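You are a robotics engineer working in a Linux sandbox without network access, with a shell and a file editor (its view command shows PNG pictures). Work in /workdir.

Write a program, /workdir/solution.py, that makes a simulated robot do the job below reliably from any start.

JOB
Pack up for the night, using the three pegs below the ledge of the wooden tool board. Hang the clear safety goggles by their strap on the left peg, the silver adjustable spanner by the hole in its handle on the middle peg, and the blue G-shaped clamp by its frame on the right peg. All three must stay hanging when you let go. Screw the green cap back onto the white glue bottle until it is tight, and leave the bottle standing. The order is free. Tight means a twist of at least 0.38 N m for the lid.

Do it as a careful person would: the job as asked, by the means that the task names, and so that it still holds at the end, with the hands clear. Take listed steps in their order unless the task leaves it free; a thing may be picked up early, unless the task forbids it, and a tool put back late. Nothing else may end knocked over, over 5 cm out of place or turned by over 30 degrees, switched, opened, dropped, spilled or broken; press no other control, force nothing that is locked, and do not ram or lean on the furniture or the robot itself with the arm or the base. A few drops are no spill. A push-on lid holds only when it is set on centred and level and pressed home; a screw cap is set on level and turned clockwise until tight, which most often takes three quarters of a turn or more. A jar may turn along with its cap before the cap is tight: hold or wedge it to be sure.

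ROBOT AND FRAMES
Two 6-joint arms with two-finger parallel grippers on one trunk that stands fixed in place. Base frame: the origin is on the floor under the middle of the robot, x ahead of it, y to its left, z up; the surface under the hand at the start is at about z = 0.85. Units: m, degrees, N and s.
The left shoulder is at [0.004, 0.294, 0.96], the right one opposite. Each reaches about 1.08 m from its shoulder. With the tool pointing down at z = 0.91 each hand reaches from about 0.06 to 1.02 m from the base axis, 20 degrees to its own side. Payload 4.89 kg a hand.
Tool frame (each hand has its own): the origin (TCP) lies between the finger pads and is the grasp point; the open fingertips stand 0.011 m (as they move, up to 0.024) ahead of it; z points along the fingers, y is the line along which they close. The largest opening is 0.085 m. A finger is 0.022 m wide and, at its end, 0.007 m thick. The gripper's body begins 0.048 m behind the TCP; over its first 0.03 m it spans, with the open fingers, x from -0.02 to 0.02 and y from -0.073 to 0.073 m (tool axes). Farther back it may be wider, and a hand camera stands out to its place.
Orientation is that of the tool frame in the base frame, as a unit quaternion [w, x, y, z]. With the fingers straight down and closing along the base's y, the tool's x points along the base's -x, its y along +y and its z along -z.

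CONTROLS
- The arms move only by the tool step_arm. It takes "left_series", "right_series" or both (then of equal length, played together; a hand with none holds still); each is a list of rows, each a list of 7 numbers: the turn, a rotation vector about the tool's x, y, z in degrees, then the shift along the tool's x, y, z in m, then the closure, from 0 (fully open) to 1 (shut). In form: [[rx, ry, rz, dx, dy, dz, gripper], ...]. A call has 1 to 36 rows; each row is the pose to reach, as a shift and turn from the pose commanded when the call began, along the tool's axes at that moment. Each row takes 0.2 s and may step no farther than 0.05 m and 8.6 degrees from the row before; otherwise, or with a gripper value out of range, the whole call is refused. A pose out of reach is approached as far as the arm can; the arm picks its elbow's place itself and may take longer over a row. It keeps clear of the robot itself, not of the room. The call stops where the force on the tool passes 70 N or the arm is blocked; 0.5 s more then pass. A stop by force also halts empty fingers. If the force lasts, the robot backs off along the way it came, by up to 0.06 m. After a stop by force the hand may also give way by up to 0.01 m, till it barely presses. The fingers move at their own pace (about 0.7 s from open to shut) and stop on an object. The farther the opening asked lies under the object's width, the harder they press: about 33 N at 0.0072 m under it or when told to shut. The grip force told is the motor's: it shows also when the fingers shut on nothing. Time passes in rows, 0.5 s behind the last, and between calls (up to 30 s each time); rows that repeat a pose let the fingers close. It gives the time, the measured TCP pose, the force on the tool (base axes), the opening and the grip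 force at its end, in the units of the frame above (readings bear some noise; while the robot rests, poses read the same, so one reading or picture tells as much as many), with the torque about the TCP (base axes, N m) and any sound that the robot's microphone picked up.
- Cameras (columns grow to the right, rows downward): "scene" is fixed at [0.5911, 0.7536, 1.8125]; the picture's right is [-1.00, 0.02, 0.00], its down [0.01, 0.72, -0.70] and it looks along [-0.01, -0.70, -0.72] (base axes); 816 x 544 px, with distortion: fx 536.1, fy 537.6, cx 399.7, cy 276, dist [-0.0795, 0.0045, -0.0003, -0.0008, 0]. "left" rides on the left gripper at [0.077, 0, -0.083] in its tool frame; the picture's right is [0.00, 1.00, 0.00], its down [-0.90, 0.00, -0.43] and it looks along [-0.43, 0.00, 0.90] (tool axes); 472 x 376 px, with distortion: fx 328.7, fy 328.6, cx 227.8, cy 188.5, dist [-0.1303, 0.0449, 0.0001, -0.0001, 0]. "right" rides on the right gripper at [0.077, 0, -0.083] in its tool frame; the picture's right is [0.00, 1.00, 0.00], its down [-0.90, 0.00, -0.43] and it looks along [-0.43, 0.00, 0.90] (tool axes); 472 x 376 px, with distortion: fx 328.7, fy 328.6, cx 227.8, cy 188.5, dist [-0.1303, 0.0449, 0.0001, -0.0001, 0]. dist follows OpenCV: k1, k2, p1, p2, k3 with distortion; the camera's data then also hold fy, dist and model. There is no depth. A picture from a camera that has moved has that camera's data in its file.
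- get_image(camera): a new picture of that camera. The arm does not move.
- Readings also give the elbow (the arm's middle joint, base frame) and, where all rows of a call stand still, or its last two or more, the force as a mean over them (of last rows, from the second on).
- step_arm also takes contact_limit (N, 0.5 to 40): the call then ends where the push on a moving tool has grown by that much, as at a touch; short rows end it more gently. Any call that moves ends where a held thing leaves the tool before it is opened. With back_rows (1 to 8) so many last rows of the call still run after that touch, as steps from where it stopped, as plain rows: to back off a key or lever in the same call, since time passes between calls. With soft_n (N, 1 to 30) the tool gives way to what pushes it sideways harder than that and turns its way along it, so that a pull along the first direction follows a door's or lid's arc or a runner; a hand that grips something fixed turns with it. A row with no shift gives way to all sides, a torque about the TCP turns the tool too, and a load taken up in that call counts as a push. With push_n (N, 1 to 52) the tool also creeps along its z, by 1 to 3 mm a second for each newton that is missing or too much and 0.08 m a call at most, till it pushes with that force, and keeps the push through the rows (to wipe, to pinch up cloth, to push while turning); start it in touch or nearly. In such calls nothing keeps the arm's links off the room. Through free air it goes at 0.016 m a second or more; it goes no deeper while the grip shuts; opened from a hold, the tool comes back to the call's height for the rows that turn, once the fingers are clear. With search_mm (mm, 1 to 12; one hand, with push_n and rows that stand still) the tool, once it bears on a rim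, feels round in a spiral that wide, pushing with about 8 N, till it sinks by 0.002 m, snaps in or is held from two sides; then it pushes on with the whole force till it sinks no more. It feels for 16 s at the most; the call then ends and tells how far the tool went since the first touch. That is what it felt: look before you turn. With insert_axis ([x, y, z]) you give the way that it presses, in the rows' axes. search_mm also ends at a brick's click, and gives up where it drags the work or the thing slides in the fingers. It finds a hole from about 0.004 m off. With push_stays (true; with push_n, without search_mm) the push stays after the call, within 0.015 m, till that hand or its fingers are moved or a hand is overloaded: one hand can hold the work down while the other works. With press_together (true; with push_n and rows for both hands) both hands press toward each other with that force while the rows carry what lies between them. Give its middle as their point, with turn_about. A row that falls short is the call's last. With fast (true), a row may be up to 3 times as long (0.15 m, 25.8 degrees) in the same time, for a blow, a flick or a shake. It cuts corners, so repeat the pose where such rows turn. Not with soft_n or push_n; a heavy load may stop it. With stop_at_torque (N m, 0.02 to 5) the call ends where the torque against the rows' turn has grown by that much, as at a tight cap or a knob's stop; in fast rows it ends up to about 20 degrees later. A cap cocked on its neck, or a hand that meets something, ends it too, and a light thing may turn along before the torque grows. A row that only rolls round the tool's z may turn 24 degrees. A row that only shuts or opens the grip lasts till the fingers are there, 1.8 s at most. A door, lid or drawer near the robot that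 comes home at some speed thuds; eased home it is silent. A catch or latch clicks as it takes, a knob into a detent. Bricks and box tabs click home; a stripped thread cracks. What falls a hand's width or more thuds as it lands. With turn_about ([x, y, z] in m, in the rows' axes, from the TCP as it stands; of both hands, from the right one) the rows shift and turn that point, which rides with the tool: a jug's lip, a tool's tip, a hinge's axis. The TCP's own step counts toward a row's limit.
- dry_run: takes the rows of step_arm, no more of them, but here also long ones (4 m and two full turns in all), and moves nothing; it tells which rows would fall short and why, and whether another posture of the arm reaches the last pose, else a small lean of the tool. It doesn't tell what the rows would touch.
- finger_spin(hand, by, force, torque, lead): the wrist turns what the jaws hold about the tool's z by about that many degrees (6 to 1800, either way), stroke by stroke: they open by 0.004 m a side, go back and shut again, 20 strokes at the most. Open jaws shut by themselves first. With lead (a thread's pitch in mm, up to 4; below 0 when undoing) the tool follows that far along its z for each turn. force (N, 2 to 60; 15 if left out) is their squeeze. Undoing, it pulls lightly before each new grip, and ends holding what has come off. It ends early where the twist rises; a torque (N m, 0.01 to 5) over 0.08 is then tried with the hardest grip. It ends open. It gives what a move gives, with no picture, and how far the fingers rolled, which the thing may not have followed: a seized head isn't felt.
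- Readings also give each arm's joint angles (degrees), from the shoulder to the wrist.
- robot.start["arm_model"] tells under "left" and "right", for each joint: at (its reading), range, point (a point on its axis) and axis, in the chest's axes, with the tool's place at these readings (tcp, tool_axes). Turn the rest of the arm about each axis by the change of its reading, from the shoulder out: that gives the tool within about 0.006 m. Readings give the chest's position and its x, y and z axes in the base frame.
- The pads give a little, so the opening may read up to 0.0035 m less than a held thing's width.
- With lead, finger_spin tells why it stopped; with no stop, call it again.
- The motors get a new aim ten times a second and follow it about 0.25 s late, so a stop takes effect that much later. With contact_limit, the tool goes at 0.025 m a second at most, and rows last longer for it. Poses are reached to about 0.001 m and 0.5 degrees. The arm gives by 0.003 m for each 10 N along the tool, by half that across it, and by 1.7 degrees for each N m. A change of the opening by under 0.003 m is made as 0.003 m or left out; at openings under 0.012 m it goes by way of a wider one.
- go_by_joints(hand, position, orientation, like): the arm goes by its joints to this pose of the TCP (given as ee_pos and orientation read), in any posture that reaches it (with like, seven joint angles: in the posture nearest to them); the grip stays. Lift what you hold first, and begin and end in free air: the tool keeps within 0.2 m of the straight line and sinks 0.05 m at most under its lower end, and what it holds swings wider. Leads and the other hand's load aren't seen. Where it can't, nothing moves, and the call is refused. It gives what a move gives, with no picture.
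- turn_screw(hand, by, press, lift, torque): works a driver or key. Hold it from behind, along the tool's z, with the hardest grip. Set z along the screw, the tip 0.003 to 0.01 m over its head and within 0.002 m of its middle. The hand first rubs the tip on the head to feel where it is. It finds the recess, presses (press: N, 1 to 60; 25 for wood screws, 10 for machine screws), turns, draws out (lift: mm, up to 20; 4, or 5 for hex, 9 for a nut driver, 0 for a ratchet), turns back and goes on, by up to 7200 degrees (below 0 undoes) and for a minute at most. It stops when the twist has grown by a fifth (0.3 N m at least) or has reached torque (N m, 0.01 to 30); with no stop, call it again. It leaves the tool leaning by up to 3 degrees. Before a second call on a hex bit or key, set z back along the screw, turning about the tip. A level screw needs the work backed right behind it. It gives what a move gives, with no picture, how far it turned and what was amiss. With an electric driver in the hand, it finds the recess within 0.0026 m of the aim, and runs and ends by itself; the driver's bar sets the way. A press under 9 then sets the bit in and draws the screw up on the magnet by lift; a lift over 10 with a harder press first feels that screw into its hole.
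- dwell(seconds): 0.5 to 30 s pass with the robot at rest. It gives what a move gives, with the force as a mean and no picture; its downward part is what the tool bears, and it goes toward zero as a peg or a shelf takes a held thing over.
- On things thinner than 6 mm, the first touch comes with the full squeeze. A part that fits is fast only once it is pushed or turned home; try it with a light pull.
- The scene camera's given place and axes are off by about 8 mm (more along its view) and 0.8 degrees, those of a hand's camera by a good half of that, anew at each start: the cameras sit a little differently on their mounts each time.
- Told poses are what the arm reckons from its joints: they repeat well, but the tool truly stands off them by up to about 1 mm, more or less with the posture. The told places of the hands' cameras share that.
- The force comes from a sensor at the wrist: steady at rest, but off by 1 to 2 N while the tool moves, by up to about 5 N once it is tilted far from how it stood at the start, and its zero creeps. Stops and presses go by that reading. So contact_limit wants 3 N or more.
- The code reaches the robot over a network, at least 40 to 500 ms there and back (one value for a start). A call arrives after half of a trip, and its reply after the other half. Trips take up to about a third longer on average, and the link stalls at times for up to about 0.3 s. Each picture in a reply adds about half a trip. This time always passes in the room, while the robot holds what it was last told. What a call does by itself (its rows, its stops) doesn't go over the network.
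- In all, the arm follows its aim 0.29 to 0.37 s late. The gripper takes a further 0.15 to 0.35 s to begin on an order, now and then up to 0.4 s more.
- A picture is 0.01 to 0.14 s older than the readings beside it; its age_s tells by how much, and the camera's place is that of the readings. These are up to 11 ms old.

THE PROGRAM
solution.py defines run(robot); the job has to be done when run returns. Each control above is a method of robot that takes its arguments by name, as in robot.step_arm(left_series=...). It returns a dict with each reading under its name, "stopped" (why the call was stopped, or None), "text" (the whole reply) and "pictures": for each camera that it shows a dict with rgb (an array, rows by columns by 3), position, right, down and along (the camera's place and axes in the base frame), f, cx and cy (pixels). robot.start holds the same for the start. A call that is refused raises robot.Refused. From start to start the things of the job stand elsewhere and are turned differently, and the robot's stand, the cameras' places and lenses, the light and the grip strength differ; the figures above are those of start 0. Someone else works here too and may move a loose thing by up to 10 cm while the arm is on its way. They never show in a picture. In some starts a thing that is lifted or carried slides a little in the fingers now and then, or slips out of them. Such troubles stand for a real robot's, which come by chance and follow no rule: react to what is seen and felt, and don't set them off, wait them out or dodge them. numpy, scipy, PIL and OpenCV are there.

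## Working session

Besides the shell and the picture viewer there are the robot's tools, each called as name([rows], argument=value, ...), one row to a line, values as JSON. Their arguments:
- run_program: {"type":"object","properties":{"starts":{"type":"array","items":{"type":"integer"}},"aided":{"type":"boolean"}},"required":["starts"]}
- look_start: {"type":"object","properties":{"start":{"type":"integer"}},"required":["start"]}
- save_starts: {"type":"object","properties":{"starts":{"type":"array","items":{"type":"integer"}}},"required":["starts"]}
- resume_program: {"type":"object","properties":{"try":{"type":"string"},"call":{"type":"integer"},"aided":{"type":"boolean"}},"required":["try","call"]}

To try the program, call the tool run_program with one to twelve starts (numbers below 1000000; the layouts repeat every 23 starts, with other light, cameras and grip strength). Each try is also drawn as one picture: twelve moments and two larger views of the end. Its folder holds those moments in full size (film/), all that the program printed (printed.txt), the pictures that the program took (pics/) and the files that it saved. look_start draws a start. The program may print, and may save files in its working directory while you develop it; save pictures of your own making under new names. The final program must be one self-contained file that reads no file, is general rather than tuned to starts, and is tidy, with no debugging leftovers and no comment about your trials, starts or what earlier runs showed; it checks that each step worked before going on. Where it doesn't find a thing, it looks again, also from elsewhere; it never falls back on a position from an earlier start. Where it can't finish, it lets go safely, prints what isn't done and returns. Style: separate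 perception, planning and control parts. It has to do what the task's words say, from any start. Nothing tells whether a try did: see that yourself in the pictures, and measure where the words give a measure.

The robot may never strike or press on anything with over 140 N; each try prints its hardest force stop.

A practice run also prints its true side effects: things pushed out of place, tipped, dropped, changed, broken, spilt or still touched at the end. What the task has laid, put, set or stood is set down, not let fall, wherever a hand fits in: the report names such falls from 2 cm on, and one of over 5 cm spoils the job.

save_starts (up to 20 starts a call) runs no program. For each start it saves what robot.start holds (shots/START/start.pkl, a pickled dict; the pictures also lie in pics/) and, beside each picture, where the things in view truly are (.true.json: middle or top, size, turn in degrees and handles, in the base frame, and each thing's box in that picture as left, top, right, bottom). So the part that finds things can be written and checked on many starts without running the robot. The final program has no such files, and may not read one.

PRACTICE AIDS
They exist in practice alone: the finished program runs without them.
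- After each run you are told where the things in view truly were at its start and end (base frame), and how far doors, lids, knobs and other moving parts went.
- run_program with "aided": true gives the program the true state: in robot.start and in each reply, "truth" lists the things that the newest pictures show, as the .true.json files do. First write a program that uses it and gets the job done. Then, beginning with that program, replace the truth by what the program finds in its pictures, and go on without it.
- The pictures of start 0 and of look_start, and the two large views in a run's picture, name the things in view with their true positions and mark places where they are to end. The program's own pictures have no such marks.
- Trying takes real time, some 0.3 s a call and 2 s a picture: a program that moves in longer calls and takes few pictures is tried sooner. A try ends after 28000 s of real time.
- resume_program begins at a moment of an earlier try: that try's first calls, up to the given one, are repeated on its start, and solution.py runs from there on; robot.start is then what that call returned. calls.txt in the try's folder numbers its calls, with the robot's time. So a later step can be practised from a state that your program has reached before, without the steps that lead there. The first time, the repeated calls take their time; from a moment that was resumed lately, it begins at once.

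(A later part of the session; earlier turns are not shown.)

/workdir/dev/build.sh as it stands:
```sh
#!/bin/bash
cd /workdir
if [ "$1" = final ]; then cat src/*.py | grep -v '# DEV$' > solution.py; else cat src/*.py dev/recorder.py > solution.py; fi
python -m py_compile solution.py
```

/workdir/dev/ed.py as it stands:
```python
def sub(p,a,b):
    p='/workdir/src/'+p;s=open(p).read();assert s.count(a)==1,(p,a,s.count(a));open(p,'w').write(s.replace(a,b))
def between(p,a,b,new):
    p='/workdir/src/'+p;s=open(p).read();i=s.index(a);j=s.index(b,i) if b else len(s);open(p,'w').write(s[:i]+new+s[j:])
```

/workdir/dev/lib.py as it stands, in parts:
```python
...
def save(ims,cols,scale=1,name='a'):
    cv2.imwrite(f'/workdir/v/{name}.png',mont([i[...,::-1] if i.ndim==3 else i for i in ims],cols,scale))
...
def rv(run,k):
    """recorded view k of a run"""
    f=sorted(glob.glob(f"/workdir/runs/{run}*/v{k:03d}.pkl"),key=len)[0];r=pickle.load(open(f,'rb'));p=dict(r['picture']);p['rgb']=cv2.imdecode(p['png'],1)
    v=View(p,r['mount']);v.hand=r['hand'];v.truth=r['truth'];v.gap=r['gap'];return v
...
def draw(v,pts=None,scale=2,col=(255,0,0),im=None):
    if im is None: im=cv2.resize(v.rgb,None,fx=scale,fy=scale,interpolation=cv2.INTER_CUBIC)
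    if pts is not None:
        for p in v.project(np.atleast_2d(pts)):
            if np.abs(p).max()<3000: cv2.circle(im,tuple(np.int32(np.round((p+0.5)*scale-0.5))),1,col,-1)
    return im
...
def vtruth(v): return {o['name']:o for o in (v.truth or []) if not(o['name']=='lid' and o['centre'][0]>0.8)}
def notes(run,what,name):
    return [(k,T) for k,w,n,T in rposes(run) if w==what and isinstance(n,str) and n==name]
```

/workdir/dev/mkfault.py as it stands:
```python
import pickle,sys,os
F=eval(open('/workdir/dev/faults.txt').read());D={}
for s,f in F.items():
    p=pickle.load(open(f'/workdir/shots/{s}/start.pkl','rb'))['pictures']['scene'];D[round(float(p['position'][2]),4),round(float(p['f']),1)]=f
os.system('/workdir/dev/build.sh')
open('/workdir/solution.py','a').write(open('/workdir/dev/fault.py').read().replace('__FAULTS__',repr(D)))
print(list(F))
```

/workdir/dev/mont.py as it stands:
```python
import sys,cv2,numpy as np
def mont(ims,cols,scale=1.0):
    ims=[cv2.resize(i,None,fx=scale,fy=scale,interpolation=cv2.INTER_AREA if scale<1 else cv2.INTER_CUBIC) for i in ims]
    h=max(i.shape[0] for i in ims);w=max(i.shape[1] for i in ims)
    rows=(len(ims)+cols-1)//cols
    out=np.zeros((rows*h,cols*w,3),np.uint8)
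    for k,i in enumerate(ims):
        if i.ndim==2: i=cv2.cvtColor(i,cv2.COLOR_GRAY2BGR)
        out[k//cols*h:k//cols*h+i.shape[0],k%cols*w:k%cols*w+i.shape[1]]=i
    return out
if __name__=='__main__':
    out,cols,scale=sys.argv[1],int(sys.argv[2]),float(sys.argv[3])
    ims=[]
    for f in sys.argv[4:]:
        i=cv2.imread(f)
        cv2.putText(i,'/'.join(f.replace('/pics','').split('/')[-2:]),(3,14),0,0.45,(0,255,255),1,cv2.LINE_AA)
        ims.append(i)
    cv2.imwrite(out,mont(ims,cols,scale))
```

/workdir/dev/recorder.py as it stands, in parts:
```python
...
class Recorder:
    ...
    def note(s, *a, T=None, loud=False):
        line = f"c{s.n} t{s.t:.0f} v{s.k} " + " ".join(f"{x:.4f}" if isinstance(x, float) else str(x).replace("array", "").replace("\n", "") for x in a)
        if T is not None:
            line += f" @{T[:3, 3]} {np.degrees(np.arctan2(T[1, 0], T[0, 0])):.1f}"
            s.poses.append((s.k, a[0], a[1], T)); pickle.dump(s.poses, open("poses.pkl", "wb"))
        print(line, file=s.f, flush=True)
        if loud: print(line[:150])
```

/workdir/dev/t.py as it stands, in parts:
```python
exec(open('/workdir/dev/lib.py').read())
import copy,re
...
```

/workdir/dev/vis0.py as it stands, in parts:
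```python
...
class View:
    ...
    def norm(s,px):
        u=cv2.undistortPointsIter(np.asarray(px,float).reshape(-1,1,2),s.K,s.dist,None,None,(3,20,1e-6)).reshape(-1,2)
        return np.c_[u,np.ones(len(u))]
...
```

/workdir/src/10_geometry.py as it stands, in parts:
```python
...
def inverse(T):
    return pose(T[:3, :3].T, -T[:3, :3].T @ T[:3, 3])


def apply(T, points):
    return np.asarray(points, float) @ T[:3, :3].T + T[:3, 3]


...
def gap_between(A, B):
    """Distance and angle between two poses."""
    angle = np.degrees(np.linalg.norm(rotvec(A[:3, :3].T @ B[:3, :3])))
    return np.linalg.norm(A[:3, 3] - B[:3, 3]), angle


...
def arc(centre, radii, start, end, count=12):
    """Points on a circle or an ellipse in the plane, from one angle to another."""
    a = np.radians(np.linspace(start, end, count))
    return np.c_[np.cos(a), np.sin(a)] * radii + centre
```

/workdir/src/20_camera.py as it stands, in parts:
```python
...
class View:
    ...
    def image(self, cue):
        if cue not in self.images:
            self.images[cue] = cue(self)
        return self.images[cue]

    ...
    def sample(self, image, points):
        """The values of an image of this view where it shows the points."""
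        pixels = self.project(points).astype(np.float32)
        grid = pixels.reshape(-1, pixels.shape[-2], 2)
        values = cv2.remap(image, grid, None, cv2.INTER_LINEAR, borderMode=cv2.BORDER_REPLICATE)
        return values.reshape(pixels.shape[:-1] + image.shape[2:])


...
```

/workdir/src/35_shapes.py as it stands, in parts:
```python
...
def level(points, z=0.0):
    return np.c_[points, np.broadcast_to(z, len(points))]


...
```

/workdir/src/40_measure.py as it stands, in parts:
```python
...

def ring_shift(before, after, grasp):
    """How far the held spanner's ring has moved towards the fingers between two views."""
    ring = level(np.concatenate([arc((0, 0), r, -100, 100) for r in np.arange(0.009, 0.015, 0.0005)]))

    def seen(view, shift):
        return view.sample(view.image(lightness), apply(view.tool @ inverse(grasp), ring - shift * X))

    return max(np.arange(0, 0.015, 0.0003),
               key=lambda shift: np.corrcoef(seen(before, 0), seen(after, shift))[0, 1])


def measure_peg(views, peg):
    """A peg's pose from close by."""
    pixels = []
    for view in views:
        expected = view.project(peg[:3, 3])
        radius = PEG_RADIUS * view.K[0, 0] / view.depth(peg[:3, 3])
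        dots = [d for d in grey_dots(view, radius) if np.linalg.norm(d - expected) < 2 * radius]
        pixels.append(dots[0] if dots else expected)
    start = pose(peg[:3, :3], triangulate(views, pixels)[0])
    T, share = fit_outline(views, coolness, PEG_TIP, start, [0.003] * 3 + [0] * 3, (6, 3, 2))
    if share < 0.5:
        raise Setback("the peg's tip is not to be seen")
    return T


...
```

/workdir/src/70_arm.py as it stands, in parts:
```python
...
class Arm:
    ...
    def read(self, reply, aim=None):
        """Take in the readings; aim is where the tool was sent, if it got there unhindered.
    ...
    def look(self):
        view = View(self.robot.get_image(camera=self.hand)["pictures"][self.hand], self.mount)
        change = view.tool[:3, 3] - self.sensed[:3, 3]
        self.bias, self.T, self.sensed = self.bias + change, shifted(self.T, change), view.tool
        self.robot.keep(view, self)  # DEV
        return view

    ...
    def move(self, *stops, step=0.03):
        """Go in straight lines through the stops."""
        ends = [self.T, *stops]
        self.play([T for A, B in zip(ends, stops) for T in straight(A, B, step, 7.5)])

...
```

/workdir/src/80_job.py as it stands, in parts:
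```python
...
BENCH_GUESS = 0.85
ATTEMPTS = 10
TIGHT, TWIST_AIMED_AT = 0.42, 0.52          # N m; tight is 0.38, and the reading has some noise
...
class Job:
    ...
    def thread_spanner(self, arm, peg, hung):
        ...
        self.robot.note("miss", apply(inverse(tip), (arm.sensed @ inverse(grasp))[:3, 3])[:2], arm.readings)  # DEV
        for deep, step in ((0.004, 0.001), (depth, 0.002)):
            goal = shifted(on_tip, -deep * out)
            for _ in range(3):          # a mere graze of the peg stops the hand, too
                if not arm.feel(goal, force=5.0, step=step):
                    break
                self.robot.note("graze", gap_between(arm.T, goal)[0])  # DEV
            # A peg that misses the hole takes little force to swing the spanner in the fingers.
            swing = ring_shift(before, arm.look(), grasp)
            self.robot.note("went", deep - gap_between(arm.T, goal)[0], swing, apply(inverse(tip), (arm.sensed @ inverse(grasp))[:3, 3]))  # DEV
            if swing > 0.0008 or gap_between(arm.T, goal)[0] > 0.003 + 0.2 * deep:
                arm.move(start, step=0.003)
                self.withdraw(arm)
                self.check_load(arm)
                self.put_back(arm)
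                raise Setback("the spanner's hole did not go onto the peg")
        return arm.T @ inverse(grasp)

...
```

```bash
cd /workdir && cat > /tmp/a.py <<'E'
exec(open('/workdir/dev/lib.py').read())
ims=[]
for run,ks in (('029_start204',(26,27,28)),('029_start218',(25,26,27)),('029_start215',(26,27,28)),('029_start212',(25,26,27))):
  for k in ks:
    v=rv(run,k)
    im=draw(v,None,2)[:540,280:660].copy()
    cv2.putText(im,run[-3:]+' '+str(k),(5,30),0,1,(255,255,0),2);ims.append(im)
save(ims,6,0.7)
E
python3 /tmp/a.py
```

```text
(no output)
```

View /workdir/v/a.png

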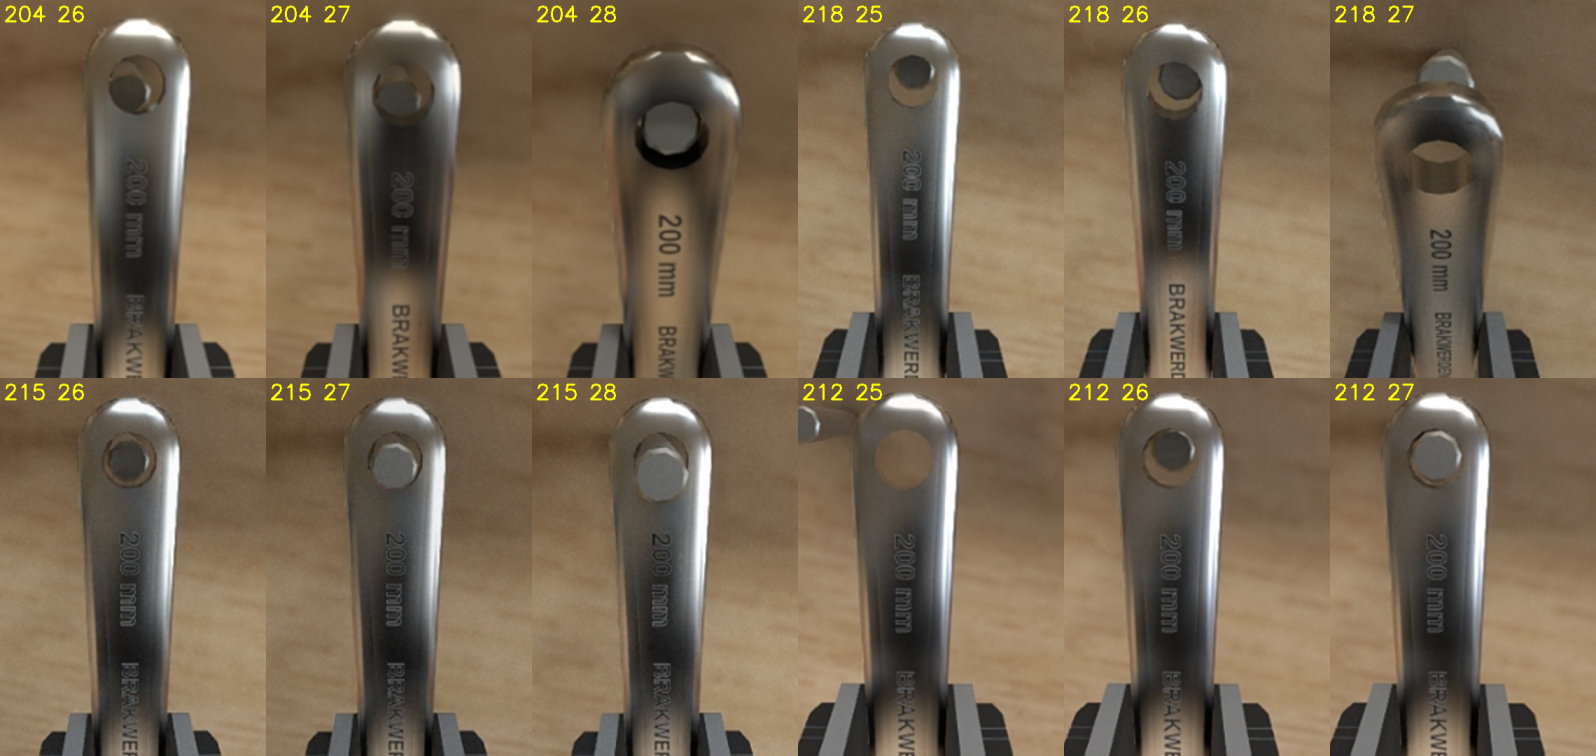

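```bash
cd /workdir && cat > /tmp/c.py <<'E'
exec(open('/workdir/dev/lib.py').read())
import re
def likeness(before, after, grasp):
    ring = np.concatenate([arc((0, 0), r, -110, 110) for r in np.arange(0.009, 0.015, 0.0005)])
    handle = np.reshape(np.meshgrid(np.arange(-0.05, -0.012, 0.001), np.arange(-0.008, 0.0081, 0.001)), (2, -1)).T
    out=[]
    for pts in (ring,handle,np.r_[ring,handle]):
        a,b=[v.sample(v.image(lightness), apply(v.tool @ inverse(grasp), level(pts))) for v in (before,after)]
        out.append(np.corrcoef(a,b)[0,1])
    return out
for d in sorted(glob.glob('/workdir/runs/02[679]_*')):
    run=d.split('/')[-1];b=None;o=[]
    N=notes(run,'inhand','spanner') if os.path.exists(d+'/poses.pkl') else []
    for l in open(d+'/log.txt'):
        w=l.split();k=int(w[2][1:])
        if w[3]=='miss': b=k
        if w[3]=='went':
            kk,T=[n for n in N if n[0]<b][-1];grasp=inverse(T)@rv(run,kk).tool
            A,B=rv(run,b),rv(run,k)
            def off(v):
                t=vtruth(v).get('adjustable spanner');return apply(inverse(v.tool),t['centre']) if t else np.full(3,np.nan)
            o.append('[%.0f mv%.1f %.2f %.2f %.2f]'%(float(w[4])*1e3,1e3*np.linalg.norm(off(A)-off(B)),*likeness(A,B,grasp)))
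    if o: print(run[2:3]+run[-4:],*o)
E
python3 /tmp/c.py
```

```text
6t204 [3 mv0.4 1.00 1.00 1.00] [29 mv0.6 0.98 0.97 0.98]
6t206 [3 mv0.9 1.00 1.00 1.00] [30 mv1.2 0.99 0.99 0.99]
7t305 [4 mv0.4 1.00 1.00 1.00] [29 mv0.6 0.98 0.95 0.98]
7t318 [4 mv0.9 1.00 1.00 1.00] [30 mv1.2 0.98 0.98 0.99]
7t321 [4 mv0.8 1.00 1.00 1.00] [30 mv0.4 0.99 0.99 0.99]
7t333 [3 mv0.6 0.99 1.00 1.00] [30 mv0.3 0.98 0.99 0.99]
7t347 [2 mv5.5 0.58 -0.48 0.15] [2 mv6.5 -0.01 0.46 0.26] [3 mv6.0 0.10 0.68 0.59] [3 mv0.8 0.98 1.00 0.99] [29 mv0.4 0.92 0.10 0.29]
7t373 [3 mv1.0 1.00 1.00 1.00] [30 mv0.2 0.99 0.99 0.99]
7t401 [3 mv0.5 1.00 1.00 1.00] [30 mv0.4 0.99 0.98 0.99]
7t427 [4 mv0.7 1.00 1.00 1.00] [30 mv0.2 0.99 0.99 0.99]
7t458 [4 mv0.6 1.00 1.00 1.00] [30 mv0.6 0.99 0.98 0.99]
7t487 [3 mv0.2 1.00 1.00 1.00] [29 mv1.0 0.97 1.00 0.99]
7t513 [3 mv0.3 1.00 1.00 1.00] [29 mv0.9 0.99 0.98 0.99]
7t546 [4 mv0.7 1.00 1.00 1.00] [30 mv0.7 0.99 0.99 0.99]
9t204 [2 mv3.5 0.86 -0.07 0.46] [26 mv8.0 0.22 -0.54 -0.31]
9t210 [2 mv5.3 0.80 -0.07 0.33] [22 mv16.1 0.08 -0.54 -0.38] [0 mv4.0 0.58 0.55 0.58] [4 mv1.2 1.00 0.99 1.00] [30 mv0.2 0.98 0.90 0.95]
9t211 [4 mv0.7 1.00 1.00 1.00] [30 mv0.6 0.98 0.99 0.99]
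9t212 [4 mv0.4 1.00 1.00 1.00] [30 mv0.7 0.98 0.99 0.99]
9t215 [4 mv0.7 1.00 1.00 1.00] [20 mv0.5 0.99 0.99 0.99] [4 mv0.7 1.00 1.00 1.00] [30 mv0.6 0.99 0.99 0.99]
9t216 [4 mv1.0 0.99 1.00 1.00] [30 mv0.2 0.96 0.87 0.90]
9t217 [4 mv0.4 1.00 1.00 1.00] [20 mv0.8 1.00 0.99 0.99] [3 mv0.7 1.00 1.00 1.00] [30 mv0.7 0.99 0.99 0.99]
9t218 [2 mv4.7 0.92 0.25 0.52] [30 mv14.2 0.21 -0.37 -0.29] [4 mv0.9 1.00 1.00 1.00] [29 mv0.6 0.99 0.99 0.99]
9t219 [4 mv1.3 0.98 0.98 0.99] [30 mv0.5 0.97 0.98 0.98]
9t220 [3 mv8.3 0.25 0.19 0.19] [4 mv1.2 1.00 1.00 1.00] [30 mv0.7 0.98 0.89 0.94]
```

```bash
cd /workdir && cat > /tmp/e.py <<'E'
exec(open('/workdir/dev/ed.py').read())
between('40_measure.py','def ring_shift(','def measure_peg(','''def spanner_unmoved(before, after, grasp):
    """Whether the held spanner looks the same in two views; a slight swing changes what it mirrors."""
    ring = [arc((0, 0), radius, -110, 110) for radius in np.arange(0.009, 0.015, 0.0005)]
    handle = list(itertools.product(np.arange(-0.05, -0.012, 0.001), np.linspace(-0.008, 0.008, 17)))
    points = apply(inverse(grasp), level(np.concatenate([*ring, handle])))
    looks = [view.sample(view.image(lightness), apply(view.tool, points)) for view in (before, after)]
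    return np.corrcoef(looks)[0, 1] > 0.8


''')
between('80_job.py','            swing = ring_shift(','                arm.move(start, step=0.003)','''            unmoved = spanner_unmoved(before, arm.look(), grasp)
            self.robot.note("went", deep - gap_between(arm.T, goal)[0], 0.0 if unmoved else 0.009, apply(inverse(tip), (arm.sensed @ inverse(grasp))[:3, 3]))  # DEV
            if not unmoved or gap_between(arm.T, goal)[0] > 0.003 + 0.4 * deep:
''')
E
python3 /tmp/e.py; dev/build.sh; grep -h ' miss ' runs/029*/log.txt | awk '{print $NF}' | tr '\n' ' '; sed -n '/def thread_spanner/,/def lower_onto/p' src/80_job.py; grep -E 'truth adj|inhand|hang |took' runs/029_start220/log.txt | cut -c1-170 | head -20
```

```text
2 4 4 4 4 4 4 4 4 4 4 4 4 4 4 2     def thread_spanner(self, arm, peg, hung):
        """Thread the spanner's hole, which is hardly wider than the peg; returns its pose there."""
        depth, out = HANDLING["spanner"].depth, peg[:3, 2]
        views = []
        for side in (1, -1):
            beside = shifted(hung, (depth + 0.03) * out + 0.028 * side * peg[:3, 1])
            arm.move(beside @ arm.load.grasp)
            views.append(self.check_load(arm))
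        tip = measure_peg(views, peg) @ pose(p=next(self.aim_offsets))
        self.robot.note("thread", tip[:3, 3] - peg[:3, 3])  # DEV
        grasp = arm.load.grasp
        on_tip = pose(hung[:3, :3], tip[:3, 3]) @ grasp
        start = shifted(on_tip, 0.011 * out)
        arm.move(start, step=0.012)
        before = arm.look()
        self.robot.note("miss", apply(inverse(tip), (arm.sensed @ inverse(grasp))[:3, 3])[:2], arm.readings)  # DEV
        for deep, step in ((0.004, 0.001), (depth, 0.002)):
            goal = shifted(on_tip, -deep * out)
            for _ in range(3):          # a mere graze of the peg stops the hand, too
                if not arm.feel(goal, force=5.0, step=step):
                    break
                self.robot.note("graze", gap_between(arm.T, goal)[0])  # DEV
            # A peg that misses the hole takes little force to swing the spanner in the fingers.
            unmoved = spanner_unmoved(before, arm.look(), grasp)
            self.robot.note("went", deep - gap_between(arm.T, goal)[0], 0.0 if unmoved else 0.009, apply(inverse(tip), (arm.sensed @ inverse(grasp))[:3, 3]))  # DEV
            if not unmoved or gap_between(arm.T, goal)[0] > 0.003 + 0.4 * deep:
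                arm.move(start, step=0.003)
                self.withdraw(arm)
                self.check_load(arm)
                self.put_back(arm)
                raise Setback("the spanner's hole did not go onto the peg")
        return arm.T @ inverse(grasp)

    def lower_onto_peg(self, arm, peg, hung):
c0 t0 v0    truth adjustable spanner [447. -78. 858. -90.   0.]
c54 t125 v22 took spanner 0.0216 29.7000
c55 t126 v22    truth adjustable spanner [448. -78. 888. -90.   1.]
c56 t130 v22    truth adjustable spanner [ 447.  -78. 1162.  -90.   18.]
c56 t130 v22 hang spanner right [-0. -0. 12.] [ 17.7314  59.1229  44.303  188.1689 107.998  169.6276]
c57 t134 v22    truth adjustable spanner [ 826.  -47. 1152.  -41.  103.]
c59 t135 v23 inhand spanner 1.0000 [ 0.0061 -0.0007  0.0006] [ -0.     -17.8156   0.    ] 0.0216 @[ 0.8063 -0.031   1.2397] 138.9
c59 t135 v23 hang spanner right [ 0. -0. -5.] [  18.171    54.85     39.8566  161.0538  105.5071 -167.9203]
c60 t145 v23    truth adjustable spanner [ 526. -401. 1212.  -13.   17.]
c61 t150 v23    truth adjustable spanner [ 812.  -99. 1245.   99.   77.]
c62 t153 v23    truth adjustable spanner [ 819.  -19. 1149.   84.   90.]
c64 t154 v24 inhand spanner 1.0000 [ 0.0018  0.0003 -0.0002] [ 0.     -4.0006 -0.    ] 0.0216 @[ 0.8211 -0.0298  1.2408] -78.8
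c65 t156 v24    truth adjustable spanner [ 936.  -13. 1138.  127.   86.]
c66 t156 v25 inhand spanner 1.0000 [-0.0001 -0.     -0.    ] [-0.     -0.3801  0.    ] 0.0216 @[ 0.9442 -0.0223  1.2306] -45.9
c67 t157 v25    truth adjustable spanner [ 936.  -68. 1133.  121.   87.]
c68 t157 v26 inhand spanner 1.0000 [ 0.0063 -0.     -0.0001] [-0.      2.7782 -0.    ] 0.0216 @[ 0.9444 -0.0788  1.2241] -32.9
c69 t161 v26    truth adjustable spanner [ 957.  -41. 1138.   94.   90.]
c71 t165 v27    truth adjustable spanner [ 980.  -41. 1138.   22.  102.]
c73 t167 v28    truth adjustable spanner [ 966.  -42. 1138.   22.  101.]
c74 t170 v28    truth adjustable spanner [ 851.  -41. 1148.   22.  101.]
```

```bash
cd /workdir && grep -E 'slipped' runs/0{13,14,15,16,21,27,29}*/log.txt | cut -c6-120; grep -B4 -A3 'clamp slipped' runs/027_start487/log.txt runs/027_start318/log.txt | cut -c6-150; grep -B5 -A3 'spanner slipped' runs/029_start210/log.txt | cut -c1-150
```

```text
014_start9/log.txt:c92 t187 v29 SETBACK the spanner has slipped in the fingers
014_start9/log.txt:c125 t251 v38 SETBACK the spanner has slipped in the fingers
014_start9/log.txt:c187 t354 v57 SETBACK the spanner has slipped in the fingers
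015_start8/log.txt:c53 t115 v21 SETBACK the goggles has slipped in the fingers
021_start265/log.txt:c99 t233 v33 SETBACK the spanner has slipped in the fingers
021_start265/log.txt:c121 t275 v39 SETBACK the spanner has slipped in the fingers
021_start265/log.txt:c142 t313 v45 SETBACK the spanner has slipped in the fingers
021_start269/log.txt:c63 t143 v23 SETBACK the goggles has slipped in the fingers
027_start318/log.txt:c143 t284 v46 SETBACK the clamp slipped out of the fingers
027_start487/log.txt:c145 t303 v43 SETBACK the clamp slipped out of the fingers
029_start210/log.txt:c154 t341 v48 SETBACK the spanner slipped out of the fingers
027_start487/log.txt-c144 t300 v43    truth g clamp [ 387. -410.  893.  118.    0.]
027_start487/log.txt-c145 t303 v43    truth g clamp [ 338. -414.  863.  140.    0.]
027_start487/log.txt-c145 t303 v43    stopped stopped in row 9 (right hand): the held thing left the tool; the commanded pose is now the measured
027_start487/log.txt-c145 t303 v43    sound thud
027_start487/log.txt:c145 t303 v43 SETBACK the clamp slipped out of the fingers
027_start487/log.txt-c153 t312 v46 found clamp 1.2478 False @[ 0.2785 -0.3801  0.8596] 139.9
027_start487/log.txt-c153 t312 v46 plan clamp right 0.0437 True
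027_start487/log.txt-c156 t322 v47 still clamp 0.9908 0.0009 @[ 0.2786 -0.379   0.8596] 139.7

027_start318/log.txt-c141 t282 v46 took clamp 0.0216 38.7000
027_start318/log.txt-c142 t284 v46    truth g clamp [ 356. -316.  864.   27.    3.]
027_start318/log.txt-c143 t284 v46    truth g clamp [ 357. -317.  863.   27.    0.]
027_start318/log.txt-c143 t284 v46    stopped stopped in row 1 (right hand): the held thing left the tool; the commanded pose is now the measured
027_start318/log.txt:c143 t284 v46 SETBACK the clamp slipped out of the fingers
027_start318/log.txt-c152 t297 v49 found clamp 1.2530 False @[ 0.4133 -0.2761  0.8593] 26.8
027_start318/log.txt-c154 t311 v50 still bottle 1.0000 0.0000 @[ 0.4746 -0.1093  0.8493] 0.0
027_start318/log.txt-c154 t311 v50 plan clamp right 0.0673 True
c147 t331 v47 still spanner 0.8345 0.0017 @[0.3521 0.0028 0.854 ] 156.9
c149 t333 v48 still spanner 0.8962 0.0018 @[0.3525 0.0033 0.854 ] 157.5
c151 t338 v48 touch spanner True [-0.0002 -0.0004 -0.0005]
c153 t340 v48 took spanner 0.0216 39.9000
c154 t341 v48    stopped stopped in row 4 (left hand): the held thing left the tool; the commanded pose is now the measured one
c154 t341 v48 SETBACK the spanner slipped out of the fingers
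c163 t352 v51 found spanner 1.1257 False @[0.352  0.0024 0.8549] 157.4
c165 t358 v52 still bottle 1.0000 0.0001 @[ 0.4416 -0.1329  0.8499] 0.0
c165 t358 v52 plan spanner left 0.0271 True
```

```bash
cd /workdir && for r in 014_start9 015_start8 021_start265 021_start269; do echo == $r; grep -B5 'has slipped' runs/$r/log.txt | grep -E 'took|truth|stopped|sound|lowered' | cut -c1-110; done
```

```text
== 014_start9
c90 t182 v29 took spanner 0.0216
c91 t184 v29    truth adjustable spanner [ 396.  -66.  888. -143.    0.]
c92 t187 v29    truth adjustable spanner [ 395.  -56.  859. -160.    1.]
c92 t187 v29    stopped stopped in row 12 (left hand): the held thing left the tool; the commanded pose is now
c92 t187 v29    sound thud
c124 t250 v38    truth adjustable spanner [ 395.  -57. 1171. -160.    0.]
c125 t251 v38    truth adjustable spanner [ 426.  -37.  858. -178.    0.]
c125 t251 v38    stopped stopped in row 5 (right hand): the held thing left the tool; the commanded pose is no
c125 t251 v38    sound thud
c184 t350 v56    truth adjustable spanner [ 921.  -70. 1138.  161.   78.]
c187 t354 v57    truth adjustable spanner [ 909.   39.  880. -103.  126.]
c187 t354 v57    stopped stopped in row 4 (right hand): the held thing left the tool; the commanded pose is no
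c187 t354 v57    sound thud
== 015_start8
c52 t114 v21 took goggles 0.0043
== 021_start265
c97 t229 v33 took spanner 0.0216 34.7000
c98 t231 v33    truth adjustable spanner [ 438.    9.  887. -114.    1.]
c99 t233 v33    truth adjustable spanner [ 444.   27.  858. -106.    0.]
c99 t233 v33    stopped stopped in row 5 (left hand): the held thing left the tool; the commanded pose is now 
c119 t270 v39 took spanner 0.0216 34.8000
c120 t272 v39    truth adjustable spanner [ 445.   28.  887. -106.    1.]
c121 t275 v39    truth adjustable spanner [ 449.   59.  858. -120.    0.]
c121 t275 v39    stopped stopped in row 7 (left hand): the held thing left the tool; the commanded pose is now
c141 t311 v45 took spanner 0.0216 34.7000
c142 t313 v45    truth adjustable spanner [ 450.   62.  858. -119.    0.]
c142 t313 v45    stopped stopped in row 4 (left hand): the held thing left the tool; the commanded pose is now
== 021_start269
c60 t131 v23    truth safety goggles [1008.  199. 1174.  -85.   97.]
c61 t137 v23    truth safety goggles [1058.  198. 1168.  -87.   95.]
c62 t139 v23    truth safety goggles [1058.  198. 1156.  -87.   95.]
c63 t143 v23    truth safety goggles [1062.  202. 1150.  -90.   93.]
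c63 t143 v23    stopped stopped in row 21 (left hand): the held thing left the tool; the commanded pose is now
```

```bash
cd /workdir && python3 - <<'E'
F={}
hs=[(0.1,0.2),(0.15,0.22),(0.2,0.12),(0.18,0.18),(0.25,0.08),(0.13,0.16),(0.22,0.2),(0.16,0.25)]
for s,h in zip((221,222,223,224,226,228,229,231),hs):
    F[s]=(["goggles"],[("drop","goggles",x) for x in h])
open('dev/faults.txt','w').write(repr(F))
E
sed -i 's/^ATTEMPTS = 10/ATTEMPTS = 10/' src/80_job.py; python3 dev/mkfault.py; sed -i 's/^ATTEMPTS = 10/ATTEMPTS = 4/' solution.py
```

```text
[221, 222, 223, 224, 226, 228, 229, 231]
```

run_program(starts=[221,222,223,224,226,228,229,231], aided=true)

```text
start 221: the program ran to its end; ended at 292 s after 133 calls; force stops 0; side effects: none; picture: runs/030_start221/film.png
truly, at the start (base frame, m): g clamp middle [0.398, -0.405, 0.863], turned -20.0 degrees; right peg top [1.01, -0.2, 1.229], turned -90.0 degrees; adjustable spanner middle [0.43, -0.02, 0.858], turned -90.0 degrees; middle peg top [1.01, 0.05, 1.229], turned -90.0 degrees; safety goggles middle [0.349, 0.249, 0.887], turned 40.0 degrees; left peg top [1.01, 0.3, 1.229], turned -90.0 degrees; glue bottle middle [0.356, -0.033, 0.934], turned 3.0 degrees
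truly, at the end (base frame, m): g clamp middle [0.398, -0.405, 0.863], turned -20.0 degrees; right peg top [1.01, -0.2, 1.229], turned -90.0 degrees; adjustable spanner middle [0.43, -0.02, 0.858], turned -90.0 degrees; middle peg top [1.01, 0.05, 1.229], turned -90.0 degrees; safety goggles middle [0.518, 0.199, 0.878], turned 76.0 degrees; left peg top [1.01, 0.3, 1.229], turned -90.0 degrees; oak rail middle [0.57, -0.4, 0.865], turned -97.0 degrees; dowelled rail middle [0.62, 0.43, 0.87], turned -90.0 degrees; glue brush middle [0.67, -0.38, 0.857], turned -90.0 degrees; drill feed lever middle [0.724, 0.722, 1.376], turned to -0.0 degrees (shut 0.0, open 100.0); wood shaving middle [0.54, -0.6, 0.852], turned -128.0 degrees; drill guard middle [0.652, 0.802, 1.189], turned to 0.0 degrees (shut 0.0, open 100.0)
truly, parts that move: right dowel slides from 0 (shut) to 14 (open) mm: 0 at the start, 0 to 0 on the way, 0 at the end; left dowel slides from 0 (shut) to 14 (open) mm: 0 at the start, 0 to 0 on the way, 0 at the end; drill feed lever turns from 0 (shut) to 100 (open) degrees: -0 at the start, -0 to -0 on the way, -0 at the end; drill guard turns from 0 (shut) to 100 (open) degrees: 0 at the start, 0 to 0 on the way, 0 at the end; left bench drawer slides from 0 (shut) to 360 (open) mm: 0 at the start, 0 to 0 on the way, 0 at the end
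['goggles'] [('drop', 'goggles', 0.1), ('drop', 'goggles', 0.2)]
c57 t144 v21 SETBACK the goggles slipped out of the fingers
c75 t177 v27 SETBACK the fingers did not come down on the bench round the goggles
c94 t214 v30 SETBACK the goggles slipped out of the fingers
c129 t281 v44 SETBACK the fingers did not come down on the bench round the goggles
Not done: hanging the goggles: the fingers did not come down on the bench round the goggles

start 222: the program ran to its end; ended at 391 s after 192 calls; force stops 0; side effects: goggles is still touched; picture: runs/030_start222/film.png
truly, at the start (base frame, m): g clamp middle [0.356, -0.391, 0.863], turned 106.0 degrees; right peg top [0.96, -0.25, 1.229], turned -90.0 degrees; adjustable spanner middle [0.348, -0.026, 0.858], turned 43.0 degrees; middle peg top [0.96, 0.0, 1.229], turned -90.0 degrees; safety goggles middle [0.324, 0.248, 0.887], turned -70.0 degrees; left peg top [0.96, 0.25, 1.229], turned -90.0 degrees; glue bottle middle [0.43, -0.21, 0.934], turned -90.0 degrees; lid middle [0.28, -0.2, 0.858], turned -90.0 degrees
truly, at the end (base frame, m): g clamp middle [0.356, -0.391, 0.863], turned 106.0 degrees; right peg top [0.96, -0.25, 1.229], turned -90.0 degrees; adjustable spanner middle [0.348, -0.026, 0.858], turned 43.0 degrees; middle peg top [0.96, 0.0, 1.229], turned -90.0 degrees; safety goggles middle [0.117, 0.198, 0.876], turned 180.0 degrees; left peg top [0.96, 0.25, 1.229], turned -90.0 degrees; glue bottle middle [0.43, -0.21, 0.934], turned -90.0 degrees; left dowel middle [0.57, 0.45, 0.898], slid to 0.0 (shut 0.0, open 0.014); right dowel middle [0.57, 0.31, 0.898], slid to 0.0 (shut 0.0, open 0.014); drill feed lever middle [0.674, 0.672, 1.376], turned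 to -0.0 degrees (shut 0.0, open 100.0); dowelled rail middle [0.57, 0.38, 0.87], turned -90.0 degrees; oak rail middle [0.52, -0.45, 0.865], turned -97.0 degrees; glue brush middle [0.62, -0.43, 0.857], turned -90.0 degrees; glue pot middle [0.7, -0.39, 0.873], turned -90.0 degrees; walnut board middle [0.55, -0.19, 0.861], turned -82.0 degrees; wooden mallet middle [0.7, 0.36, 0.88], turned -87.0 degrees
truly, parts that move: right dowel slides from 0 (shut) to 14 (open) mm: 0 at the start, 0 to 0 on the way, 0 at the end; left dowel slides from 0 (shut) to 14 (open) mm: 0 at the start, 0 to 0 on the way, 0 at the end; drill feed lever turns from 0 (shut) to 100 (open) degrees: -0 at the start, -0 to -0 on the way, -0 at the end; left bench drawer slides from 0 (shut) to 360 (open) mm: 0 at the start, 0 to 0 on the way, 0 at the end; drill belt lid turns from 0 (shut) to 105 (open) degrees: -0 at the start, -0 to -0 on the way, -0 at the end
['goggles'] [('drop', 'goggles', 0.15), ('drop', 'goggles', 0.22)]
c57 t138 v21 SETBACK the goggles slipped out of the fingers
c101 t211 v40 SETBACK there is no sign of the goggles
c145 t296 v59 SETBACK there is no sign of the goggles
c189 t379 v78 SETBACK there is no sign of the goggles
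Not done: hanging the goggles: there is no sign of the goggles

start 223: the program ran to its end; ended at 234 s after 128 calls; force stops 0; side effects: none; picture: runs/030_start223/film.png
truly, at the start (base frame, m): g clamp middle [0.389, -0.427, 0.863], turned 69.0 degrees; right peg top [1.06, -0.3, 1.229], turned -90.0 degrees; adjustable spanner middle [0.402, -0.123, 0.858], turned 27.0 degrees; middle peg top [1.06, -0.05, 1.229], turned -90.0 degrees; safety goggles middle [0.373, 0.11, 0.887], turned -100.0 degrees; left peg top [1.06, 0.2, 1.229], turned -90.0 degrees; glue bottle middle [0.53, -0.26, 0.934], turned -90.0 degrees
truly, at the end (base frame, m): g clamp middle [0.389, -0.427, 0.863], turned 69.0 degrees; right peg top [1.06, -0.3, 1.229], turned -90.0 degrees; adjustable spanner middle [0.402, -0.123, 0.858], turned 27.0 degrees; middle peg top [1.06, -0.05, 1.229], turned -90.0 degrees; safety goggles middle [0.553, 0.188, 0.896], turned -111.0 degrees; left peg top [1.06, 0.2, 1.229], turned -90.0 degrees; glue bottle middle [0.53, -0.26, 0.934], turned -90.0 degrees; drill guard middle [0.702, 0.702, 1.189], turned to 0.0 degrees (shut 0.0, open 100.0); drill feed lever middle [0.774, 0.622, 1.376], turned to -0.0 degrees (shut 0.0, open 100.0); walnut offcut middle [0.43, 0.52, 0.862], turned -90.0 degrees; drill quill middle [0.75, 0.7, 1.284], slid to -0.0 (shut 0.0, open 0.06); drill chuck middle [0.75, 0.7, 1.192], turned to 0.0 degrees (shut 0.0, open 360.0); ash offcut middle [0.365, 0.49, 0.862], turned -60.0 degrees; oak rail middle [0.62, -0.5, 0.865], turned -97.0 degrees; walnut block middle [0.53, 0.58, 0.867], turned -96.0 degrees; lid middle [0.38, -0.25, 0.858], turned -90.0 degrees
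truly, parts that move: right dowel slides from 0 (shut) to 14 (open) mm: 0 at the start, 0 to 0 on the way, -0 at the end; left dowel slides from 0 (shut) to 14 (open) mm: 0 at the start, 0 to 0 on the way, 0 at the end; drill feed lever turns from 0 (shut) to 100 (open) degrees: -0 at the start, -0 to -0 on the way, -0 at the end; drill guard turns from 0 (shut) to 100 (open) degrees: 0 at the start, 0 to 0 on the way, 0 at the end; drill chuck turns from 0 (shut) to 360 (open) degrees: 0 at the start, 0 to 0 on the way, 0 at the end; drill quill slides from 0 (shut) to 60 (open) mm: -0 at the start, -0 to -0 on the way, -0 at the end
['goggles'] [('drop', 'goggles', 0.2), ('drop', 'goggles', 0.12)]
c69 t141 v26 SETBACK the goggles slipped out of the fingers
c94 t177 v32 SETBACK the goggles slipped out of the fingers
c111 t200 v38 SETBACK the fingers did not come down on the bench round the goggles
c123 t223 v41 SETBACK the fingers did not come down on the bench round the goggles
Not done: hanging the goggles: the fingers did not come down on the bench round the goggles

start 224: the program ran to its end; ended at 405 s after 173 calls; force stops 0; side effects: goggles on the floor; goggles was dropped, not set down; picture: runs/030_start224/film.png
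truly, at the start (base frame, m): g clamp middle [0.468, -0.26, 0.863], turned 87.0 degrees; right peg top [1.06, -0.2, 1.229], turned -90.0 degrees; adjustable spanner middle [0.455, 0.0, 0.858], turned -90.0 degrees; middle peg top [1.06, 0.05, 1.229], turned -90.0 degrees; safety goggles middle [0.412, 0.319, 0.887], turned 53.0 degrees; left peg top [1.06, 0.3, 1.229], turned -90.0 degrees; glue bottle middle [0.531, -0.052, 0.934], turned -176.0 degrees; lid middle [0.38, -0.15, 0.858], turned -90.0 degrees
truly, at the end (base frame, m): g clamp middle [0.468, -0.26, 0.863], turned 87.0 degrees; right peg top [1.06, -0.2, 1.229], turned -90.0 degrees; adjustable spanner middle [0.455, 0.0, 0.858], turned -90.0 degrees; middle peg top [1.06, 0.05, 1.229], turned -90.0 degrees; left peg top [1.06, 0.3, 1.229], turned -90.0 degrees; glue bottle middle [0.531, -0.052, 0.934], turned -176.0 degrees; right dowel middle [0.67, 0.36, 0.898], slid to 0.0 (shut 0.0, open 0.014); oak rail middle [0.62, -0.4, 0.865], turned -97.0 degrees; left dowel middle [0.67, 0.5, 0.898], slid to 0.0 (shut 0.0, open 0.014); dowelled rail middle [0.67, 0.43, 0.87], turned -90.0 degrees; ash offcut middle [0.365, 0.59, 0.862], turned -60.0 degrees; walnut offcut middle [0.43, 0.62, 0.862], turned -90.0 degrees; glue brush middle [0.72, -0.38, 0.857], turned -90.0 degrees; wood shaving middle [0.59, -0.6, 0.852], turned -128.0 degrees
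truly, parts that move: right dowel slides from 0 (shut) to 14 (open) mm: 0 at the start, 0 to 0 on the way, 0 at the end; drill guard turns from 0 (shut) to 100 (open) degrees: 0 at the start, 0 to 0 on the way, 0 at the end; drill feed lever turns from 0 (shut) to 100 (open) degrees: -0 at the start, -0 to -0 on the way, -0 at the end; drill chuck turns from 0 (shut) to 360 (open) degrees: 0 at the start, 0 to 0 on the way, 0 at the end; left dowel slides from 0 (shut) to 14 (open) mm: 0 at the start, 0 to 0 on the way, 0 at the end; left bench drawer slides from 0 (shut) to 360 (open) mm: 0 at the start, 0 to 0 on the way, 0 at the end; drill quill slides from 0 (shut) to 60 (open) mm: -0 at the start, -0 to -0 on the way, -0 at the end
['goggles'] [('drop', 'goggles', 0.18), ('drop', 'goggles', 0.18)]
c69 t176 v26 SETBACK the goggles slipped out of the fingers
c94 t223 v32 SETBACK the goggles slipped out of the fingers
c134 t306 v49 SETBACK there is no sign of the goggles
c170 t392 v64 SETBACK there is no sign of the goggles
Not done: hanging the goggles: there is no sign of the goggles

start 226: the program ran to its end; ended at 265 s after 146 calls; force stops 0; side effects: none; picture: runs/030_start226/film.png
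truly, at the start (base frame, m): g clamp middle [0.36, -0.321, 0.863], turned 27.0 degrees; right peg top [1.01, -0.2, 1.229], turned -90.0 degrees; adjustable spanner middle [0.376, 0.05, 0.858], turned -72.0 degrees; middle peg top [1.01, 0.05, 1.229], turned -90.0 degrees; safety goggles middle [0.35, 0.324, 0.887], turned -121.0 degrees; left peg top [1.01, 0.3, 1.229], turned -90.0 degrees; glue bottle middle [0.473, -0.11, 0.934], turned 158.0 degrees; lid middle [0.33, -0.15, 0.858], turned -90.0 degrees
truly, at the end (base frame, m): g clamp middle [0.36, -0.321, 0.863], turned 27.0 degrees; right peg top [1.01, -0.2, 1.229], turned -90.0 degrees; adjustable spanner middle [0.376, 0.05, 0.858], turned -72.0 degrees; middle peg top [1.01, 0.05, 1.229], turned -90.0 degrees; safety goggles middle [0.402, 0.544, 0.878], turned -168.0 degrees; left peg top [1.01, 0.3, 1.229], turned -90.0 degrees; glue bottle middle [0.473, -0.11, 0.934], turned 158.0 degrees; right dowel middle [0.62, 0.36, 0.898], slid to 0.0 (shut 0.0, open 0.014); left dowel middle [0.62, 0.5, 0.898], slid to 0.0 (shut 0.0, open 0.014); oak rail middle [0.57, -0.4, 0.865], turned -97.0 degrees; dowelled rail middle [0.62, 0.43, 0.87], turned -90.0 degrees; glue brush middle [0.67, -0.38, 0.857], turned -90.0 degrees; drill feed lever middle [0.724, 0.722, 1.376], turned to -0.0 degrees (shut 0.0, open 100.0); wood shaving middle [0.54, -0.6, 0.852], turned -128.0 degrees
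truly, parts that move: right dowel slides from 0 (shut) to 14 (open) mm: 0 at the start, 0 to 0 on the way, 0 at the end; left dowel slides from 0 (shut) to 14 (open) mm: 0 at the start, 0 to 0 on the way, 0 at the end; drill feed lever turns from 0 (shut) to 100 (open) degrees: -0 at the start, -0 to -0 on the way, -0 at the end
['goggles'] [('drop', 'goggles', 0.25), ('drop', 'goggles', 0.08)]
c57 t122 v21 SETBACK the goggles slipped out of the fingers
c96 t180 v38 SETBACK there is no sign of the goggles
c131 t239 v52 SETBACK the fingers did not come down on the bench round the goggles
c142 t255 v55 SETBACK the fingers did not come down on the bench round the goggles
Not done: hanging the goggles: the fingers did not come down on the bench round the goggles

start 228: the program ran to its end; ended at 321 s after 137 calls; force stops 0; side effects: goggles was dropped, not set down; picture: runs/030_start228/film.png
truly, at the start (base frame, m): g clamp middle [0.337, -0.354, 0.863], turned 155.0 degrees; right peg top [1.01, -0.25, 1.229], turned -90.0 degrees; adjustable spanner middle [0.447, -0.008, 0.858], turned -66.0 degrees; middle peg top [1.01, 0.0, 1.229], turned -90.0 degrees; safety goggles middle [0.411, 0.253, 0.887], turned -14.0 degrees; glue bottle middle [0.396, -0.192, 0.934], turned -179.0 degrees
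truly, at the end (base frame, m): g clamp middle [0.337, -0.354, 0.863], turned 155.0 degrees; right peg top [1.01, -0.25, 1.229], turned -90.0 degrees; adjustable spanner middle [0.447, -0.008, 0.858], turned -66.0 degrees; middle peg top [1.01, 0.0, 1.229], turned -90.0 degrees; safety goggles middle [0.986, 0.25, 1.152], turned -93.0 degrees; left peg top [1.01, 0.25, 1.229], turned -90.0 degrees; glue bottle middle [0.396, -0.192, 0.934], turned -179.0 degrees; left dowel middle [0.623, 0.451, 0.898], slid to 0.0 (shut 0.0, open 0.014); right dowel middle [0.627, 0.311, 0.898], slid to -0.0 (shut 0.0, open 0.014); oak rail middle [0.57, -0.45, 0.865], turned -97.0 degrees; dowelled rail middle [0.625, 0.381, 0.87], turned -88.0 degrees; glue brush middle [0.67, -0.43, 0.857], turned -90.0 degrees; walnut board middle [0.6, -0.19, 0.861], turned -82.0 degrees
truly, parts that move: right dowel slides from 0 (shut) to 14 (open) mm: 0 at the start, 0 to 0 on the way, -0 at the end; left dowel slides from 0 (shut) to 14 (open) mm: 0 at the start, 0 to 0 on the way, 0 at the end
['goggles'] [('drop', 'goggles', 0.13), ('drop', 'goggles', 0.16)]
c58 t151 v21 SETBACK the goggles slipped out of the fingers
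c83 t201 v27 SETBACK the goggles slipped out of the fingers
c100 t233 v33 SETBACK the fingers did not come down on the bench round the goggles
Done.

start 229: the program ran to its end; ended at 343 s after 191 calls; force stops 0; side effects: goggles is still touched; picture: runs/030_start229/film.png
truly, at the start (base frame, m): g clamp middle [0.327, -0.345, 0.863], turned 7.0 degrees; right peg top [0.96, -0.3, 1.229], turned -90.0 degrees; adjustable spanner middle [0.378, -0.095, 0.858], turned -89.0 degrees; middle peg top [0.96, -0.05, 1.229], turned -90.0 degrees; safety goggles middle [0.31, 0.266, 0.887], turned 57.0 degrees; left peg top [0.96, 0.2, 1.229], turned -90.0 degrees; glue bottle middle [0.258, -0.137, 0.934], turned -68.0 degrees; lid middle [0.28, -0.25, 0.858], turned -90.0 degrees
truly, at the end (base frame, m): g clamp middle [0.327, -0.345, 0.863], turned 7.0 degrees; right peg top [0.96, -0.3, 1.229], turned -90.0 degrees; adjustable spanner middle [0.378, -0.095, 0.858], turned -89.0 degrees; middle peg top [0.96, -0.05, 1.229], turned -90.0 degrees; safety goggles middle [0.148, 0.22, 0.859], turned 13.0 degrees; left peg top [0.96, 0.2, 1.229], turned -90.0 degrees; glue bottle middle [0.258, -0.137, 0.934], turned -68.0 degrees; drill stop button middle [0.585, 0.684, 1.325], slid to -0.0 (shut 0.0, open 0.004); drill feed lever middle [0.674, 0.622, 1.376], turned to -0.0 degrees (shut 0.0, open 100.0); drill guard middle [0.602, 0.702, 1.189], turned to 0.0 degrees (shut 0.0, open 100.0); drill start button middle [0.585, 0.716, 1.325], slid to -0.0 (shut 0.0, open 0.004); drill quill middle [0.65, 0.7, 1.284], slid to -0.0 (shut 0.0, open 0.06); drill chuck middle [0.65, 0.7, 1.192], turned to 0.0 degrees (shut 0.0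, open 360.0); left dowel middle [0.57, 0.4, 0.898], slid to 0.0 (shut 0.0, open 0.014); right dowel middle [0.57, 0.26, 0.898], slid to 0.0 (shut 0.0, open 0.014); dowelled rail middle [0.57, 0.33, 0.87], turned -90.0 degrees
truly, parts that move: right dowel slides from 0 (shut) to 14 (open) mm: 0 at the start, 0 to 0 on the way, 0 at the end; drill feed lever turns from 0 (shut) to 100 (open) degrees: -0 at the start, -0 to -0 on the way, -0 at the end; left dowel slides from 0 (shut) to 14 (open) mm: 0 at the start, 0 to 0 on the way, 0 at the end; drill stop button slides from 0 (shut) to 4 (open) mm: -0 at the start, -0 to -0 on the way, -0 at the end; drill guard turns from 0 (shut) to 100 (open) degrees: 0 at the start, 0 to 0 on the way, 0 at the end; drill chuck turns from 0 (shut) to 360 (open) degrees: 0 at the start, 0 to 0 on the way, 0 at the end; drill start button slides from 0 (shut) to 4 (open) mm: -0 at the start, -0 to -0 on the way, -0 at the end; drill quill slides from 0 (shut) to 60 (open) mm: -0 at the start, -0 to -0 on the way, -0 at the end
['goggles'] [('drop', 'goggles', 0.22), ('drop', 'goggles', 0.2)]
c57 t124 v21 SETBACK the goggles slipped out of the fingers
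c100 t186 v40 SETBACK there is no sign of the goggles
c144 t260 v59 SETBACK there is no sign of the goggles
c188 t332 v78 SETBACK there is no sign of the goggles
Not done: hanging the goggles: there is no sign of the goggles

start 231: the program ran to its end; ended at 377 s after 188 calls; force stops 0; side effects: none; picture: runs/030_start231/film.png
truly, at the start (base frame, m): g clamp middle [0.417, -0.41, 0.863], turned 171.0 degrees; adjustable spanner middle [0.43, -0.02, 0.858], turned -90.0 degrees; safety goggles middle [0.351, 0.278, 0.887], turned 47.0 degrees; glue bottle middle [0.476, -0.211, 0.934], turned -93.0 degrees
truly, at the end (base frame, m): g clamp middle [0.417, -0.41, 0.863], turned 171.0 degrees; adjustable spanner middle [0.43, -0.02, 0.858], turned -90.0 degrees; safety goggles middle [0.413, 0.241, 0.928], turned 93.0 degrees; glue bottle middle [0.476, -0.211, 0.934], turned -93.0 degrees; right dowel middle [0.62, 0.36, 0.898], slid to 0.0 (shut 0.0, open 0.014); left dowel middle [0.62, 0.5, 0.898], slid to 0.0 (shut 0.0, open 0.014); oak rail middle [0.57, -0.4, 0.865], turned -97.0 degrees; dowelled rail middle [0.62, 0.43, 0.87], turned -90.0 degrees; glue brush middle [0.67, -0.38, 0.857], turned -90.0 degrees; drill stop button middle [0.635, 0.784, 1.325], slid to -0.0 (shut 0.0, open 0.004); drill feed lever middle [0.724, 0.722, 1.376], turned to -0.0 degrees (shut 0.0, open 100.0); wood shaving middle [0.54, -0.6, 0.852], turned -128.0 degrees; drill guard middle [0.652, 0.802, 1.189], turned to 0.0 degrees (shut 0.0, open 100.0)
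truly, parts that move: right dowel slides from 0 (shut) to 14 (open) mm: 0 at the start, 0 to 0 on the way, 0 at the end; left dowel slides from 0 (shut) to 14 (open) mm: 0 at the start, 0 to 0 on the way, 0 at the end; drill feed lever turns from 0 (shut) to 100 (open) degrees: -0 at the start, -0 to -0 on the way, -0 at the end; drill stop button slides from 0 (shut) to 4 (open) mm: -0 at the start, -0 to -0 on the way, -0 at the end; drill guard turns from 0 (shut) to 100 (open) degrees: 0 at the start, 0 to 0 on the way, 0 at the end; drill chuck turns from 0 (shut) to 360 (open) degrees: 0 at the start, 0 to 0 on the way, 0 at the end; drill quill slides from 0 (shut) to 60 (open) mm: -0 at the start, -0 to -0 on the way, -0 at the end
['goggles'] [('drop', 'goggles', 0.16), ('drop', 'goggles', 0.25)]
c57 t133 v21 SETBACK the goggles slipped out of the fingers
c97 t200 v38 SETBACK there is no sign of the goggles
c141 t281 v57 SETBACK there is no sign of the goggles
c185 t362 v76 SETBACK there is no sign of the goggles
Not done: hanging the goggles: there is no sign of the goggles
```

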